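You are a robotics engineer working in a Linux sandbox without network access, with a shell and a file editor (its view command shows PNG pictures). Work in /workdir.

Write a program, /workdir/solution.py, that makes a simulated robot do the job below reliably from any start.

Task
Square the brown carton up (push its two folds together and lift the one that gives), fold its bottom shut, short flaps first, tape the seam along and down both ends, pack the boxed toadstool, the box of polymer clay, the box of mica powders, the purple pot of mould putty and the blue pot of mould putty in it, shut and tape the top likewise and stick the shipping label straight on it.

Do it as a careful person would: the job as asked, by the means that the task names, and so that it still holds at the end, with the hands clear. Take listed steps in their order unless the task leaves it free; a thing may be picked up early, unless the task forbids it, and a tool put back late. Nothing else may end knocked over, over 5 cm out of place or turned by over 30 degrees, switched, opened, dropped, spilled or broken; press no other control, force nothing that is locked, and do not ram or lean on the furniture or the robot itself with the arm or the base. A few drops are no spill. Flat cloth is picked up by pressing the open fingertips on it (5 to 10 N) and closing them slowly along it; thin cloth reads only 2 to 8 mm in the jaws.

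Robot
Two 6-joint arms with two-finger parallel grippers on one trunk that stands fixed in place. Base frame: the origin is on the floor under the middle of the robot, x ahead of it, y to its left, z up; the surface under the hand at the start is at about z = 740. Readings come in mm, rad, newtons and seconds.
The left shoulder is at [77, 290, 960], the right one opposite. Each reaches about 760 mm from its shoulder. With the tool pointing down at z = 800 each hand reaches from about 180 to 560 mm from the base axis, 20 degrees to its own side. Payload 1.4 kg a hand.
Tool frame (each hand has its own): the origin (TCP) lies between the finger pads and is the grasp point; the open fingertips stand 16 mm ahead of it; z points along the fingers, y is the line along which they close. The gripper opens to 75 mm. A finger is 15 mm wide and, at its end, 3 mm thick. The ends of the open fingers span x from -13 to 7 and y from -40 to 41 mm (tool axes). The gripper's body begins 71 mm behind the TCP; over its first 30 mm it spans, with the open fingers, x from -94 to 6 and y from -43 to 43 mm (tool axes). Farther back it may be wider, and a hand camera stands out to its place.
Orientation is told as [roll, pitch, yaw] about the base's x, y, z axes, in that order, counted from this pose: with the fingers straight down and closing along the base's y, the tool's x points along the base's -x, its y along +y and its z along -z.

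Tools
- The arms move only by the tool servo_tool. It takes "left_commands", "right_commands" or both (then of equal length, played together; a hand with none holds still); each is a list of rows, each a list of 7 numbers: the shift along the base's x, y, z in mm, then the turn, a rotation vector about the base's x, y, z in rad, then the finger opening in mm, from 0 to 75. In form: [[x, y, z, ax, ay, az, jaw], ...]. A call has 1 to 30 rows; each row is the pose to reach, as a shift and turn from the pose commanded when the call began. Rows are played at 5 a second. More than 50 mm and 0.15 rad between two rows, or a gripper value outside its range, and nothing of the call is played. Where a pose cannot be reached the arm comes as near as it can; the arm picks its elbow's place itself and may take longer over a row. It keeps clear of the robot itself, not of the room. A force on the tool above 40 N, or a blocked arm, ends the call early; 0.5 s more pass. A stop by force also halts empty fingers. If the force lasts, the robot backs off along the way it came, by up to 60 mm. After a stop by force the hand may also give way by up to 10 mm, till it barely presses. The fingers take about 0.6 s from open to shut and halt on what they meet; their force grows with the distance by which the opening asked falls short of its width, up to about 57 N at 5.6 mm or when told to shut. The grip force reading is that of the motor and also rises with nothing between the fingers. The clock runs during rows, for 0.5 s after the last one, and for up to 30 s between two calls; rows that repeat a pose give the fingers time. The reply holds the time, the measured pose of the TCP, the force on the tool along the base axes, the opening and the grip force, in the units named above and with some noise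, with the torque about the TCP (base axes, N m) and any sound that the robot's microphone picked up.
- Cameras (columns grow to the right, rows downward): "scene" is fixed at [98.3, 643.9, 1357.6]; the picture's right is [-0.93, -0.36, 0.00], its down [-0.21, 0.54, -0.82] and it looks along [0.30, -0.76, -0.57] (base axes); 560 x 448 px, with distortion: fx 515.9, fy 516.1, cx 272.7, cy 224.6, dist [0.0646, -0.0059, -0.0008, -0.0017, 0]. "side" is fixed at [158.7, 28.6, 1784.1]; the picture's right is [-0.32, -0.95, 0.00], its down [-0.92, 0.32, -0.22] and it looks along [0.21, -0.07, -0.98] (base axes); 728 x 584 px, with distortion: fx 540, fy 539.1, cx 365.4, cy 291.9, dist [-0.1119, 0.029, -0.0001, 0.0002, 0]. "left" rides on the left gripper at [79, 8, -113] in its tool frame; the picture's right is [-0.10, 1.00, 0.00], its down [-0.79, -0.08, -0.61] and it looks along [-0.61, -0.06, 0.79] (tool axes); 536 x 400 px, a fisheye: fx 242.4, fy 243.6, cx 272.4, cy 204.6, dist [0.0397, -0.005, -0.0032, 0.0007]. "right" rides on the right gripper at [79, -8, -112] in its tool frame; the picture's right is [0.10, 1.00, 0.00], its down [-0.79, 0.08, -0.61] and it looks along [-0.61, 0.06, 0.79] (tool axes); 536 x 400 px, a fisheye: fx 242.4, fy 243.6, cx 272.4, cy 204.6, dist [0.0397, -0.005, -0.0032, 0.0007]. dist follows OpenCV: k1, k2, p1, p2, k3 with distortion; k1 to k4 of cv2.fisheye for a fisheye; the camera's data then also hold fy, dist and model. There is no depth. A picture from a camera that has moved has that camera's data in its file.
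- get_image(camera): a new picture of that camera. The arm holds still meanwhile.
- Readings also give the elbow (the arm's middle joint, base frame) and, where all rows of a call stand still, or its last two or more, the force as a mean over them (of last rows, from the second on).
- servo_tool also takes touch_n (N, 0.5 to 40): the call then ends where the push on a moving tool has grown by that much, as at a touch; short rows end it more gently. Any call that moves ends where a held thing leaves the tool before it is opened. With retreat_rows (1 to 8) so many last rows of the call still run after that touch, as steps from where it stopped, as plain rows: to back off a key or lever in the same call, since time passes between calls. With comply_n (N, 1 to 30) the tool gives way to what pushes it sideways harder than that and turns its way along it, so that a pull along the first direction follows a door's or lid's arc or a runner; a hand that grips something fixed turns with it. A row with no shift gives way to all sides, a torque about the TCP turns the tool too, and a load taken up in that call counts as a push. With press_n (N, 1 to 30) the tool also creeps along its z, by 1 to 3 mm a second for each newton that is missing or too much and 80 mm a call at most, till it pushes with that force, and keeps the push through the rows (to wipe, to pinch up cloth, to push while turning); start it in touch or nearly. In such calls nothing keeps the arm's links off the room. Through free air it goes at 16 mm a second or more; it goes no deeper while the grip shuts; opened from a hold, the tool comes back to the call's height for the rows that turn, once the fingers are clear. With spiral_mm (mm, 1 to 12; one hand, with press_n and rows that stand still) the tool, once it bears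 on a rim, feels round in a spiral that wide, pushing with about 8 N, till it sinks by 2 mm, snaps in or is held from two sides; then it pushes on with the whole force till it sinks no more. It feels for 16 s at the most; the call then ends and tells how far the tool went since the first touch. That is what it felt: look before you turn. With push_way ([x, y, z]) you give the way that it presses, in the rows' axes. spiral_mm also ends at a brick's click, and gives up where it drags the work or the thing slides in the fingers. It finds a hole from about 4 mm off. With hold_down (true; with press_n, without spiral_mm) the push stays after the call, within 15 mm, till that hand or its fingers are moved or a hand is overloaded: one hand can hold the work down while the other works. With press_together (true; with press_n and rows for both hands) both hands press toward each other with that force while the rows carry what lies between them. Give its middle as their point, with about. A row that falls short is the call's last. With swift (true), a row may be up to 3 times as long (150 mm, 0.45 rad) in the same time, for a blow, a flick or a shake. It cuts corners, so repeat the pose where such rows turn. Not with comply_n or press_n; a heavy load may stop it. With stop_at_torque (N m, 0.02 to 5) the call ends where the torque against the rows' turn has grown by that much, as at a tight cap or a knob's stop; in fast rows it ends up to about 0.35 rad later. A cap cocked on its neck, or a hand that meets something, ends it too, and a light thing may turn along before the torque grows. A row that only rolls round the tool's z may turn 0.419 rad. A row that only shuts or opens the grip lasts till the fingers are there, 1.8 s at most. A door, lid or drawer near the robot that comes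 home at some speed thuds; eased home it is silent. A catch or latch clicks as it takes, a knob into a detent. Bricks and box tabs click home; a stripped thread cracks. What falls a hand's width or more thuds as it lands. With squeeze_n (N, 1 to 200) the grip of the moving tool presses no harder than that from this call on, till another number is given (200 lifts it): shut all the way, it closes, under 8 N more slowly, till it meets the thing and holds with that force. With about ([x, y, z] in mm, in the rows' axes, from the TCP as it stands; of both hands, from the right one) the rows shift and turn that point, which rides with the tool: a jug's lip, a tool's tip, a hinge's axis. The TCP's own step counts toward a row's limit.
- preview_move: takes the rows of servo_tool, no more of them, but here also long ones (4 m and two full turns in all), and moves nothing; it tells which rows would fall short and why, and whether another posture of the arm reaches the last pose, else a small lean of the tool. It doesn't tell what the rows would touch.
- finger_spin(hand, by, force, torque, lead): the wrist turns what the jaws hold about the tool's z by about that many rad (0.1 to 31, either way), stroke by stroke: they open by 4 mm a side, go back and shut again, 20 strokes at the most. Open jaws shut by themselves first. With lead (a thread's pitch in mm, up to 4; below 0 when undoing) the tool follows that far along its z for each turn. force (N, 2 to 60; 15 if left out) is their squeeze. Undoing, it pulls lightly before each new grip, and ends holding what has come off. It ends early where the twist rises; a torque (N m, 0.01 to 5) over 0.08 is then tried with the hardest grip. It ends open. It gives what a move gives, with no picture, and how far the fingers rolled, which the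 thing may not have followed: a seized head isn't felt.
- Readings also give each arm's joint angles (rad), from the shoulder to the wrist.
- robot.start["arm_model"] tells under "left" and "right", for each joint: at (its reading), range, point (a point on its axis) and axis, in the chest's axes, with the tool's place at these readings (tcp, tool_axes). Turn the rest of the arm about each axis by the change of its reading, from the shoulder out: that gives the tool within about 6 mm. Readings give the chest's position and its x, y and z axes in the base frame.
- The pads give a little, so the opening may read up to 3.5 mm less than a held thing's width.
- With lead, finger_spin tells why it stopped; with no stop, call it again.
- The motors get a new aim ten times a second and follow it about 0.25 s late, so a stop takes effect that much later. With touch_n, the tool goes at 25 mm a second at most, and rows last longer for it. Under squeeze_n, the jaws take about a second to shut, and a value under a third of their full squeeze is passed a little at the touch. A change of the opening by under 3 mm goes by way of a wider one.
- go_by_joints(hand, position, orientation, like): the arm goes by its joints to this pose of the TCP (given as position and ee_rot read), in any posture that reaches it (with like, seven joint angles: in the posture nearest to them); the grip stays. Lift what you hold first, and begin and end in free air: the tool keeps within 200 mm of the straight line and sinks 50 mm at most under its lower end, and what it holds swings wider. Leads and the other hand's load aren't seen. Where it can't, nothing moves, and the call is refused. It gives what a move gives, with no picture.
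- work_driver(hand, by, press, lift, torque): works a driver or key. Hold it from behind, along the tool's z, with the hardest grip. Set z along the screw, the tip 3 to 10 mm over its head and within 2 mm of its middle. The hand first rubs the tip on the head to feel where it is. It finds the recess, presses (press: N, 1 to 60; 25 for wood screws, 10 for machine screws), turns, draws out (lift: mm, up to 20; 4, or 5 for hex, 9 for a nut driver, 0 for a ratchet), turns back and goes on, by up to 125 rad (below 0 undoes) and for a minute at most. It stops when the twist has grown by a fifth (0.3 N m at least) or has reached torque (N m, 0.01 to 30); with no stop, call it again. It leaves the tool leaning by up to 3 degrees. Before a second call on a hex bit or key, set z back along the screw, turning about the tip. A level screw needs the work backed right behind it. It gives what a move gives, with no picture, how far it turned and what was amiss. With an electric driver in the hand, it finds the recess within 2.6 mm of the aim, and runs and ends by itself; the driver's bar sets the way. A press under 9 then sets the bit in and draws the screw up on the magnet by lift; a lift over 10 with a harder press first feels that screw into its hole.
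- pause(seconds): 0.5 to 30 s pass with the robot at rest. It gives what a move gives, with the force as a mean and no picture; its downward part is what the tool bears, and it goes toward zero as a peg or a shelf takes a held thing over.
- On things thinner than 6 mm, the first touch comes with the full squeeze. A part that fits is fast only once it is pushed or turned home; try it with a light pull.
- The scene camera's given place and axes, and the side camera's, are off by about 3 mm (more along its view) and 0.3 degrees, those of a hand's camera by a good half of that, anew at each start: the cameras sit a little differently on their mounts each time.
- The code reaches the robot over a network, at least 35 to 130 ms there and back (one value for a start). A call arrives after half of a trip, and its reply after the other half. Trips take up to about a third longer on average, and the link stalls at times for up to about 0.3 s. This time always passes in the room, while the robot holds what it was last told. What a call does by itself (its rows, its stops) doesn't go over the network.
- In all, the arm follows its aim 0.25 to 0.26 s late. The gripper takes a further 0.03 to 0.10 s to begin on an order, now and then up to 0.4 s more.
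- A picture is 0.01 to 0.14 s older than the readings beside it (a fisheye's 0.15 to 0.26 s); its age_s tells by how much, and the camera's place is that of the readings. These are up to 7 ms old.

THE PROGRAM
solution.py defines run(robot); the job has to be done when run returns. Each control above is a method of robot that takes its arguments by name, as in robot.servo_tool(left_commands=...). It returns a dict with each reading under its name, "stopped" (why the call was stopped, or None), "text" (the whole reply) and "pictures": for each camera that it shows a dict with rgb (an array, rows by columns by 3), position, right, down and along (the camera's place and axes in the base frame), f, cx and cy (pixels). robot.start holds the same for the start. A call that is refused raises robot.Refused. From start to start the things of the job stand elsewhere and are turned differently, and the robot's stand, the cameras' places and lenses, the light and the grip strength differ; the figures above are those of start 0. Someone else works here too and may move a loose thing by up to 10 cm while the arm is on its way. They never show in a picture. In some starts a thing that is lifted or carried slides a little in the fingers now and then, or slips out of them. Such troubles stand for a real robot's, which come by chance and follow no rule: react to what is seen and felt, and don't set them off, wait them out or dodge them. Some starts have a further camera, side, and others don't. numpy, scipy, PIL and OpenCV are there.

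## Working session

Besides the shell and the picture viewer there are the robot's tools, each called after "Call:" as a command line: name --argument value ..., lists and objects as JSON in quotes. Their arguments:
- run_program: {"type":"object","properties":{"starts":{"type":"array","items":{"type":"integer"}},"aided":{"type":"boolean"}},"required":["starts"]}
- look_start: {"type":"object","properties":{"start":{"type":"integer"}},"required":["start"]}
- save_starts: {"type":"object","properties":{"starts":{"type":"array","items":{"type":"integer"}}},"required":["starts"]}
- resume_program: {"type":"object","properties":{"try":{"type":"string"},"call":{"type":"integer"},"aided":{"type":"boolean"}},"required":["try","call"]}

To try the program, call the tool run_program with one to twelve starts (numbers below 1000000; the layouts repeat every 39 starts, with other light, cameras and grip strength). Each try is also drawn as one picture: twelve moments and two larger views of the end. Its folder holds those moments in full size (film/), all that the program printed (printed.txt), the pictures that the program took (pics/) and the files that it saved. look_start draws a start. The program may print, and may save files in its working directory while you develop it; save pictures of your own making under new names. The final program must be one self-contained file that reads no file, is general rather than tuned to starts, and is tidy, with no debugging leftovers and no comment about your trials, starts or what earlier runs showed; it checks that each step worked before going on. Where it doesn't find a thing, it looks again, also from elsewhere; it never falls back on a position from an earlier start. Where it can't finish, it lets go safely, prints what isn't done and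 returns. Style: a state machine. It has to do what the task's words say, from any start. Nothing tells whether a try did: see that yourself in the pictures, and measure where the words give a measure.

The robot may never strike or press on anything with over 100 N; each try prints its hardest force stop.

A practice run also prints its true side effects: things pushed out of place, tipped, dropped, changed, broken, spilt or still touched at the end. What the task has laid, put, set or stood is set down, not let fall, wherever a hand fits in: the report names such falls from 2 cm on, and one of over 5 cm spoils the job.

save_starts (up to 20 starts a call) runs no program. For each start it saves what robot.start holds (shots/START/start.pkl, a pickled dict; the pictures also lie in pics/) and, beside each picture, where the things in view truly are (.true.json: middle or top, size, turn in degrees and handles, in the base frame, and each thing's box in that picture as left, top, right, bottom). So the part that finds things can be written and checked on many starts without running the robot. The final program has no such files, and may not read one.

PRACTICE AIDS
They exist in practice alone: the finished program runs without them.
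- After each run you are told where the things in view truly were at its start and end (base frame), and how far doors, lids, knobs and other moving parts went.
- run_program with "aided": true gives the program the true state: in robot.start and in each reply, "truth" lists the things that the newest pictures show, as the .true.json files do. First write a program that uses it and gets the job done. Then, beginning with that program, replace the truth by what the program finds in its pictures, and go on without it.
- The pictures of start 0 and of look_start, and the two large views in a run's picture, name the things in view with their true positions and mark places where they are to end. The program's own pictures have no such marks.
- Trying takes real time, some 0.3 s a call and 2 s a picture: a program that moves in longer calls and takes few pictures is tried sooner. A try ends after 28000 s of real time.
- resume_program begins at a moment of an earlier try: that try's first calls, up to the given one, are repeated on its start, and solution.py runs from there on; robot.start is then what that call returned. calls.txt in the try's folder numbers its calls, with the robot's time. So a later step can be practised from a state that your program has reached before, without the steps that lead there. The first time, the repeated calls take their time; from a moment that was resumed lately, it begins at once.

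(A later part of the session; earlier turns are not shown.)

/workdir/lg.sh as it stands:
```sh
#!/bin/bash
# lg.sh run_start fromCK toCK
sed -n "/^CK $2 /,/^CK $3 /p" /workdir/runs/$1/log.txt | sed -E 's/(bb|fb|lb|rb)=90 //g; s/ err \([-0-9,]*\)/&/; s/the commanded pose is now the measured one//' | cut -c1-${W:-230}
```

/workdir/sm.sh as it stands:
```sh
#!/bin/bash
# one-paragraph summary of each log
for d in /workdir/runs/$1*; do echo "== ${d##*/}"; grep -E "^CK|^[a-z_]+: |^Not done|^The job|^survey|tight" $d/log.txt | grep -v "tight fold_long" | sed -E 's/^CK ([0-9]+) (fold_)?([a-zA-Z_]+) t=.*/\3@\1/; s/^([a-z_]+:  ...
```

```bash
cd /workdir && ./sm.sh 075
```

```text
== 075_start0
survey (306,-188,94) (-4,-1,-1,0) 0.70 (1,2,0,0) (2,1,0,0) (-1,1,1,0) (-1,1,0,0) (-1,1,0,0) (-1,0,1,0) (-1,0,1,0) park_gun@77 square@104 stand_up@144 short@167 short@186 place_carton@205 short@228 short@252 short@271 short@290 long@309 [[fold_long_flaps: the carton has moved]] recover@338 place_carton@371 long@390 [[fold_long_flaps: the carton has moved]] recover@412 place_carton@457 long@478 [[fold_long_flaps: stopped in row 12 (left hand): the force on the tool passed its limit at 40 N (the readings are from after the stop); the commanded pose is now the measured one]] recover@495 place_carton@526 long@545 [[fold_long_flaps: the carton has moved]] recover@568 Not done: shutting and taping the bott 

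== 075_start1
survey (506,-37,90) (1,2,0,0) 0.85 (0,0,0,0) (-1,0,0,0) (1,0,0,0) (1,0,0,0) (1,0,-2,0) (2,0,0,0) (1,1,0,0) park_gun@79 square@104 stand_up@143 short@163 short@182 place_carton@201 short@220 long@240 tape@267 turn_over@327 flare@351 pack@381 pack@417 pack@456 pack@485 [[pack: the box of mica powders has moved]] recover@493 pack@545 pack@573 pack@614 pack@651 pack@678 short@719 short@739 long@758 tape@785 take_label@845 lay_label@861 smooth_label@888 return_gun@919 finish@936 None@941 The job is done. 

== 075_start10
survey (449,-141,90) (-5,-1,0,0) 0.76 (0,-1,0,0) (-1,0,0,0) (2,0,0,0) (2,0,-1,0) (1,0,1,0) (1,0,0,0) (1,1,0,0) park_gun@76 [[park_gun: the tape gun has moved]] recover@94 park_gun@112 square@139 square@177 stand_up@206 short@227 short@246 long@269 [[fold_long_flaps: the carton has moved]] recover@300 long@337 [[fold_long_flaps: the carton has moved]] recover@358 place_carton@406 long@426 [[fold_long_flaps: the carton has moved]] recover@451 Not done: shutting and taping the bott 

== 075_start2
survey (467,-167,98) (4,4,0,0) 0.76 (-1,-2,0,0) (-2,0,0,0) (2,-1,1,0) (2,-1,0,0) (3,-1,1,0) (3,0,0,0) (2,1,0,0) park_gun@76 square@100 stand_up@137 short@157 place_carton@176 short@195 place_carton@217 short@241 place_carton@261 short@283 short@304 long@326 tape@356 turn_over@416 flare@440 pack@474 pack@510 pack@549 pack@579 pack@612 pack@650 pack@677 short@718 short@738 long@761 tape@788 [[tape: stopped in row 2 (right hand): the held thing left the tool; the commanded pose is now the measured one]] recover@802 [[recover: a pose is out of reach]] recover@827 park_gun@866 long@895 [[fold_long_flaps: the carton has moved]] recover@914 place_carton@944 long@966 [[fold_long_flaps: the carton has moved]] recover@986 Not done: shutting and taping the top, 

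== 075_start4
survey (388,-134,82) (0,0,0,0) 0.76 (-1,0,0,0) (-2,1,0,0) (2,0,0,0) (2,0,1,0) (1,0,0,0) (1,0,0,0) (1,0,0,0) park_gun@77 square@101 stand_up@139 short@158 short@178 long@203 tape@234 [[tape: stopped in row 2 (right hand): the held thing left the tool; the commanded pose is now the measured one]] recover@248 [[recover: a pose is out of reach]] recover@273 park_gun@314 long@343 [[fold_long_flaps: the carton has moved]] recover@366 place_carton@396 long@419 [[fold_long_flaps: the carton has moved]] recover@442 Not done: shutting and taping the bott 

== 075_start5
survey (459,-108,101) (0,1,-1,0) 0.58 (2,1,1,0) (2,1,0,0) (-2,0,1,0) (-1,-1,0,0) (-1,0,0,0) (-1,0,1,0) (-2,-2,1,0) park_gun@77 square@101 [[square: stopped in row 11 (right hand): the held thing left the tool; the commanded pose is now the measured one]] recover@129 [[recover: the carton is not to be seen]] recover@164 [[recover: the carton is not to be seen]] recover@199 [[recover: the carton is not to be seen]] recover@232 Not done: squaring the carton, shuttin 

== 075_start7
survey (353,-90,89) (-2,-1,0,0) 0.57 (0,0,0,0) (-1,0,0,0) (1,0,0,0) (1,0,0,0) (0,0,0,0) (0,0,0,0) (0,1,0,0) park_gun@75 square@99 stand_up@135 tight stand_up 1574 left 0.29 short@154 short@173 long@196 [[fold_long_flaps: the carton has moved]] recover@224 [[recover: the purple pot of mould putty is not to be seen]] recover@286 place_carton@312 long@334 [[fold_long_flaps: the carton has moved]] recover@356 place_carton@433 long@456 [[fold_long_flaps: the carton has moved]] recover@479 Not done: shutting and taping the bott 

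== 075_start9
survey (384,-127,93) (-2,0,0,0) 0.67 (-1,-2,0,0) (-2,0,0,0) (1,-1,-1,0) (2,0,-1,0) (1,-2,-1,0) (0,-1,0,0) (1,0,0,0) park_gun@77 square@103 stand_up@141 short@160 short@181 long@206 tape@236 turn_over@297 flare@319 pack@355 pack@386 pack@420 [[pack: stopped in row 18 (right hand): the held thing left the tool; the commanded pose is now the measured one]] recover@436 pack@486 [[inspect: a pose is out of reach]] recover@510 pack@554 pack@594 pack@636 short@673 short@696 long@721 tape@751 take_label@805 lay_label@826 smooth_label@855 return_gun@886 finish@905 None@910 The job is done. 
```

```bash
cd /workdir && f() { sed -E 's/ guess / g/; s/ err \([-0-9,]*\)//; s/^[0-9]+ //' | grep -v -E "TROUBLE|tight"; }; W=170 ./lg.sh 075_start0 167 338 | f; W=170 ./lg.sh 075_start7 196 224 | f;  W=170 ./lg.sh 075_start10 269 300 | f; W=170 ./lg.sh 075_start10 337 358 | f
```

```text
CK 167 fold_short_flap t=273
confirm carton r90(384,-153,125)c69[0,0,-9,0] g(1,1,1,0,-2,0,1,0) 272/318/0% 
bent bb=-9 fb=-3 lb=82 lw=87 rb=3 (330,-216,867|129,90) l(18,-22,43)w0 r(8,-11,-3)w2 
find carton r90(384,-168,129)c86[44,1,-8,-2] g(1,15,-3,4,32,-1,0,2) 262/313/0% 
CK 186 fold_short_flap t=307
confirm carton r90(384,-168,129)c86[44,1,-8,-2] g(0,-2,0,1,2,1,-2,2) 226/261/0% 
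bent bb=-8 lb=152 lw=88 (322,-212,866|133,90) l(-9,11,-8)w0 r(-4,3,-2)w2 
find carton r90(377,-165,132)c87[83,0,-8,-2] g(7,-5,-3,3,-7,2,-2,2) 256/313/0% 
CK 205 place_carton t=339
confirm carton r90(377,-165,132)c87[83,0,-8,-2] g(0,-3,0,2,1,0,-2,2) 183/228/0% 
find carton r90(390,-161,126)c87[83,0,-8,-1] g(0,1,-1,2,1,0,-2,1) 245/315/0% 
CK 228 fold_short_flap t=391
confirm carton r90(390,-161,126)c87[83,0,-8,-1] g(0,-2,0,2,-1,0,-2,1) 230/299/0% 
bent bb=-8 lb=80 lw=93 rb=40 (328,-204,866|127,90) l(-1,0,0)w2 r(41,-24,34)w0 
find carton r90(384,-163,126)c87[80,28,-9,0] g(6,1,0,3,2,48,-1,0) 239/321/1% 
CK 252 fold_short_flap t=440
confirm carton r90(384,-163,126)c87[80,28,-9,0] g(1,-2,0,2,0,0,-1,0) 213/281/1% 
bent bb=-9 lb=80 lw=87 rb=89 (327,-204,866|127,90) l(1,1,0)w2 r(-31,-2,34)w0 
find carton r90(387,-162,126)c87[80,50,-9,0] g(-3,-2,0,3,0,26,-1,0) 266/335/0% 
CK 271 fold_short_flap t=470
confirm carton r90(387,-162,126)c87[80,50,-9,0] g(0,-1,0,2,0,0,-1,0) 215/286/0% 
bent bb=-9 lb=80 lw=87 (330,-203,866|128,90) l(3,1,-3)w2 r(-32,-1,34)w0 
find carton r90(388,-161,127)c87[80,52,-9,0] g(-2,-2,-1,3,0,24,-1,0) 275/338/0% 
CK 290 fold_short_flap t=501
confirm carton r90(388,-161,127)c87[80,52,-9,0] g(1,-1,0,2,0,2,1,0) 237/303/0% 
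bent bb=-8 lb=80 lw=87 rb=145 (332,-202,866|128,90) l(1,1,1)w2 r(1,-7,-4)w0 
find carton r90(387,-164,126)c87[80,77,-8,0] g(2,3,1,3,0,-1,0,0) 251/334/0% 
CK 309 fold_long_flaps t=534
confirm carton r90(387,-164,126)c87[80,77,-8,0] g(1,0,0,2,0,1,0,0) 162/192/0% 
pressed bb=-8 lb=103 lw=87 rb=103 (327,-206,866|127,90) l(1,0,2)w75 r(-1,-2,-4)w75 
far bb=59 lb=87 lw=88 rb=89 (327,-205,866|127,90) l(-1,-1,1)w2 r(-1,-3,-1)w75 
near bb=60 lw=92 (332,-214,866|127,90) l(-3,-3,-1)w2 r(-6,9,-2)w0 
confirm carton r90(392,-185,132)c87[89,89,54,53] g(-4,21,-6,2,1,1,36,37) 134/169/0% 
fold_long_flaps: the carton has moved
trouble bb=54 fb=53 lb=89 lw=87 rb=89 (337,-233,866|133,90) l(13,10,19)w35 r(0,-2,-3)w75 
CK 338 recover t=597
CK 196 fold_long_flaps t=326
confirm carton r90(411,-136,133)c87[86,76,-8,-2] g(1,2,1,1,0,-2,2,0) 141/214/1% 
pressed bb=-8 lb=103 lw=87 rb=103 (355,-185,866|133,90) l(0,0,-2)w75 r(-2,-3,-2)w75 
far bb=60 lb=86 lw=88 rb=89 (355,-185,866|133,90) l(-2,-2,1)w3 r(0,-1,-2)w75 
near bb=60 lw=92 (363,-195,866|133,90) l(-2,-3,1)w3 r(-6,6,-1)w0 
confirm carton r90(423,-161,141)c87[89,89,56,53] g(-10,26,-7,1,1,1,34,37) 140/182/1% 
fold_long_flaps: the carton has moved
trouble bb=56 fb=53 lb=89 lw=87 rb=89 (374,-217,866|141,90) l(4,13,18)w35 r(-1,-2,-1)w75 
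CK 224 recover t=389
CK 269 fold_long_flaps t=429
confirm carton r90(422,-105,136)c87[87,74,-8,-1] g(1,2,-1,2,-1,0,0,-1) 143/171/0% 
pressed bb=-8 lb=103 lw=87 rb=103 (372,-156,866|136,90) l(1,0,0)w75 r(-2,-2,-3)w75 
far bb=60 lb=87 lw=88 rb=89 (371,-156,866|135,90) l(0,-1,-1)w3 r(0,-2,-2)w75 
near bb=61 lw=92 (377,-165,866|135,90) l(-2,-2,-1)w3 r(-12,7,-1)w0 
confirm carton r90(427,-116,137)c92[90,90,90,90] g(-4,12,-2,-3,0,0,0,0) 141/162/0% 
fold_long_flaps: the carton has moved
trouble lw=92 (382,-172,866|137,90) l(0,1,1)w34 r(-1,-2,-2)w75 
CK 300 recover t=491
CK 337 fold_long_flaps t=526
pressed bb=53 fb=53 lb=87 lw=90 rb=87 (381,-168,866|137,90) l(1,-1,-1)w75 r(0,1,-2)w75 
far bb=60 fb=53 lb=88 lw=90 rb=88 (382,-169,866|137,90) l(-1,-3,1)w3 r(-1,0,-2)w75 
near bb=61 fb=53 lb=88 lw=90 rb=88 (348,-191,866|130,90) l(-19,-35,0)w3 r(38,21,10)w0 
confirm carton r90(308,-119,86)c90[87,87,53,52] g(121,7,50,1,3,3,37,38) err NONE 8/199/58% 
fold_long_flaps: the carton has moved
trouble bb=53 fb=52 lb=87 lw=90 rb=87 (237,-112,862|86,88) l(-7,4,-2)w34 r(1,-2,-3)w75 
CK 358 recover t=575
```

```bash
cd /workdir && cat > f.sh <<'EOF'
#!/bin/bash
/workdir/lg.sh "$@" | sed -E 's/ guess / g/; s/ err \([-0-9,]*\)//; s/; *$//' | grep -v -E "tight|^[0-9]+ recover (clay|toad|pow|purple|blue).*[0-9]%* *$" | sed -E "s/\('(move|play|follow)', [0-9]+\),? ?//g; s/stopped in rstopped.*//" | cut -c1-${W:-190}
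EOF
chmod +x f.sh; ./f.sh 075_start5 101 129; ./f.sh 075_start10 139 206; ./f.sh 075_start4 234 314 | head -22; ./f.sh 075_start9 486 510
```

```text
CK 101 square t=162
4 confirm carton (459,-108,101) g(0,0,0,0) 287/322/0% 
5 push  (442,-21,742|101,0) l(-7,1,1)w0 r(-4,9,0)w9 
6 up lw=52 (442,-22,742|101,0) l(-7,1,1)w0 r(1,4,4)w9 
7 up lw=80 (442,-22,743|101,1) l(-6,2,1)w0 r(3,3,2)w9 
8 astride lw=24 (441,-22,742|101,0) l(-6,3,1)w0 r(0,0,1)w36 
9 raised lw=53 (444,-21,753|103,6) l(-6,2,1)w0 r(8,-18,0)w39 
10 shifted lw=62 (455,-42,752|105,5) l(-8,20,-10)w0 r(23,-33,7)w41 MOVED toadstool 4
square: stopped in row 11 (right hand): the held thing left the tool
TROUBLE [('square', 1520), ] thud+
11 trouble lw=18 (419,70,766|104,14) l(0,0,0)w0 r(5,-10,-13)w36 MOVED toadstool 8+MOVED powders 20
CK 129 recover t=212
CK 139 square t=206
15 confirm carton (449,-141,90) g(0,1,0,0) 251/287/0% 
16 push  (455,-61,742|90,0) l(1,-8,1)w4 r(1,-3,-1)w10 
17 up lw=51 (455,-62,742|90,0) l(1,-7,1)w3 r(-1,1,2)w10 MOVED toadstool 4
18 up lw=79 (455,-63,743|90,1) l(1,-6,1)w3 r(-1,2,1)w10 
19 astride lw=19 (456,-61,742|90,0) l(2,-5,1)w4 r(1,-5,2)w36 
20 raised lw=77 (456,-61,742|90,0) l(1,-5,1)w3 r(3,-7,16)w36 
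21 shifted lw=87 (459,-76,742|89,0) l(3,22,2)w4 r(3,-7,19)w36 MOVED toadstool 4
22 left lw=88 (459,-76,742|89,0) l(-2,-1,-2)w4 r(3,-5,21)w36 
23 over lw=120 (458,-58,742|88,0) l(-2,-1,-2)w4 r(4,14,22)w36 
24 find carton r0(451,-98,88)c60[0,0,0,0] g(-1,-33,2,18,0,0,0,0) 282/357/0% 
CK 177 square t=269
25 confirm carton r0(451,-98,88)c60[0,0,0,0] g(1,3,0,-1,0,0,-2,0) 232/292/0% 
26 astride lw=59 (459,-56,742|88,0) l(-5,2,2)w3 r(0,0,2)w36 
27 raised lw=71 (459,-51,742|87,0) l(-5,1,2)w3 r(0,0,-3)w38 
28 shifted lw=102 (458,-102,744|88,2) l(-6,1,-5)w3 r(1,0,1)w37 
29 left lw=100 (458,-102,742|88,0) l(0,-2,-1)w3 r(1,-1,0)w37 
30 over lw=135 (457,-105,742|88,0) l(0,-1,-1)w3 r(1,-1,0)w37 
31 find carton r0(449,-127,88)c77[0,0,0,0] g(3,5,0,1,0,0,0,0) 262/329/0% 
CK 206 stand_up t=312
CK 234 tape t=401
28 confirm gun (397,-449,24) g(-2,1,0,0) 135/165/0% 
tape: stopped in row 2 (right hand): the held thing left the tool
TROUBLE [('tape', 1797), ] 
29 trouble bb=85 fb=85 lb=89 lw=91 (371,-182,866|136,90) l(4,1,9)w34 r(0,0,0)w0 
CK 248 recover t=424
30 find carton r90(435,-138,137)c89[88,88,53,53] g(-13,15,-2,3,2,2,37,37) 193/242/0% 
31 recover gun - g- err NONE 36/140/20% 
recover: a pose is out of reach
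TROUBLE [('recover', 1267), ('find', 1424), ('stand_back', 1359), ('go', 1336), ] left hand ouleft hand out of reachapproached as far as the arm can: row 14 (row 14: the arm is stretched; sh
32 trouble bb=53 fb=53 lb=88 lw=89 rb=88 (383,-194,866|137,90) l(0,0,0)w75 r(0,-4,0)w75 
CK 273 recover t=458
33 find carton r90(435,-138,137)c89[88,88,53,53] g(2,1,-1,2,0,2,-1,-1) 240/331/0% 
34 recover gun - g- err NONE 32/140/18% 
35 find gun (395,-464,25) g(-61,-50,-1,0) err NONE 34/143/20% 
36 find gun (395,-464,25) g(-61,-50,-1,0) 33/143/20% 226/280/0% 
37 find gun (395,-464,25) g(-1,1,0,0) 159/196/0% 
CK 314 park_gun t=524
CK 486 pack t=824
box of mica powders left 0.87 [260.  25. 772.] [-0.1  0.2 -1. ] [-0.1 -0.1 -1. ]
68 confirm powders (461,233,-68) g(1,-2,-3,0) 32/40/0% 
69 put bt=-6 lt=-12 lw=91 rt=-11 (490,-57,792|129,90) l(3,-2,0)w34 r(-2,1,-2)w75 
70 pack powders (261,23,59) g(-1,2,-1,0) 33/44/0% MOVED powders 3
inspect: a pose is out of reach
TROUBLE [('inspect', 1445), ('find', 1424), ('stand_back', 1359), ('go', 1336), ] left hand ou reachapproached as far as the arm can: row 6 (row 6: joint 4 at its end (1 is at the shoulder);
71 trouble bt=-6 ft=-9 lt=-12 lw=91 rt=-11 (490,-57,792|129,90) l(0,0,0)w75 r(-2,1,-3)w75 
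CK 510 recover t=862
```

```bash
cd /workdir && wc -l src/* && cat mk.sh final.sh && grep -n "    def \|^class \|^def " src/50_job*
```

```text
   235 src/10_geometry.py
   292 src/20_arm.py
   286 src/30_things.py
   331 src/40_eyes.py
   930 src/50_job.py
  2074 total
#!/bin/bash
# mk.sh [checkpoint.pkl]; env X=extra file, FIRST, LAST, N, CAMS, HYB=1, D=checkpoint for the dry run only
cd /workdir; cat src/*.py dev/debug.py $X > solution.py
echo "FIRST='$FIRST'; LAST='$LAST'; MAXREC=${R:-3}" >> solution.py
if [ -n "$CAMS" ]; then echo "CAMS='$CAMS'.split()" >> solution.py; fi
if [ -n "$1" ]; then echo "STATE='$(base64 -w0 $1)'" >> solution.py; fi
if [ -n "$1$D" ]; then python3 dev/dry.py ${D:-$1} 2>&1 | tail -${N:-3}; else python3 -c "import solution" && echo built; fi
#!/bin/bash
cd /workdir; cat src/*.py | grep -v '# DEBUG$' > solution.py; python3 -c "import solution" && python3 -m pyflakes solution.py 2>/dev/null; wc -l solution.py
12:def likeness(choices, R):
17:def firmness(choices):
22:def tour(start, postures, count):
33:def pushing(force):
38:def jaws(width):
43:def check_grip(arm, name, least, most):
48:class Job:
51:    def __init__(self, robot):
59:    def run(self):
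74:    def undone(self):
84:    def first_time(self, mishap):
89:    def let_go(self):
106:    def back_off(self, arm):
115:    def recover(self):
128:    def give_up(self):
134:    def finish(self):
139:    def things(self, but=None):
144:    def note(self, thing):
156:    def packed(self):
159:    def around(self, but=None):
162:    def room(self, but=None):
166:    def obstacles(self):
169:    def choose(self, arm, points, choices, jaw, avoid=(), touched=(), others=None, turns=np.eye(3), liking=0, but=None):
179:    def go(self, arm, p, R, jaw, speed=220):
194:    def vantages(self, arm, target, nearest, farthest):
206:    def stand_back(self, *arms, target=None, swing=0):
218:    def sited(self, carton):
236:    def survey(self):
272:    def see(self, thing, views, share=0.5, guesses=()):
277:    def find(self, thing):
289:    def confirm(self, thing, *arms):
296:    def inspect(self):
327:    def square(self):
359:        def astride(angle, moved=NO_PUSH, effort=1):
384:    def lift_fold(self, flat, c, begin):
409:    def lifts(self, poses):
417:    def stand_up(self):
443:    def pinch_flap(self, arm, k):
457:    def fold_short_flap(self):
467:        def tip(angle):
493:    def fold_long_flaps(self):
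560:    def take(self, arm, thing, p, R):
573:    def lay(self, arm, goal, p=None, R=None):
604:    def see_load(self, arm, *arms):
618:    def park_gun(self):
637:    def lay_gun(self, goal):
641:    def return_gun(self):
648:    def tape(self):
655:        def roller(along, up, ahead=0.0, down=0.0):
661:        def roll(*steps, speed=30):
668:        def passing(first, last):
706:    def convey(self, goal, *way):
727:    def place_carton(self):
733:    def turn_over(self):
742:    def flare_flaps(self):
762:    def plan_slots(self):
769:    def grips(self, arm, item, taking, but=None):
786:    def transfer_plan(self, arm, takes, puts):
793:    def free_spots(self, item, arm):
808:    def way_in(self, item, slot):
827:    def pack(self):
841:    def label_goals(self):
847:    def label_hold(self, goal):
855:    def rate_laying(self, goal, points, axes):
863:    def take_label(self):
886:    def lay_label(self):
909:    def smooth_label(self):
929:def run(robot):
```

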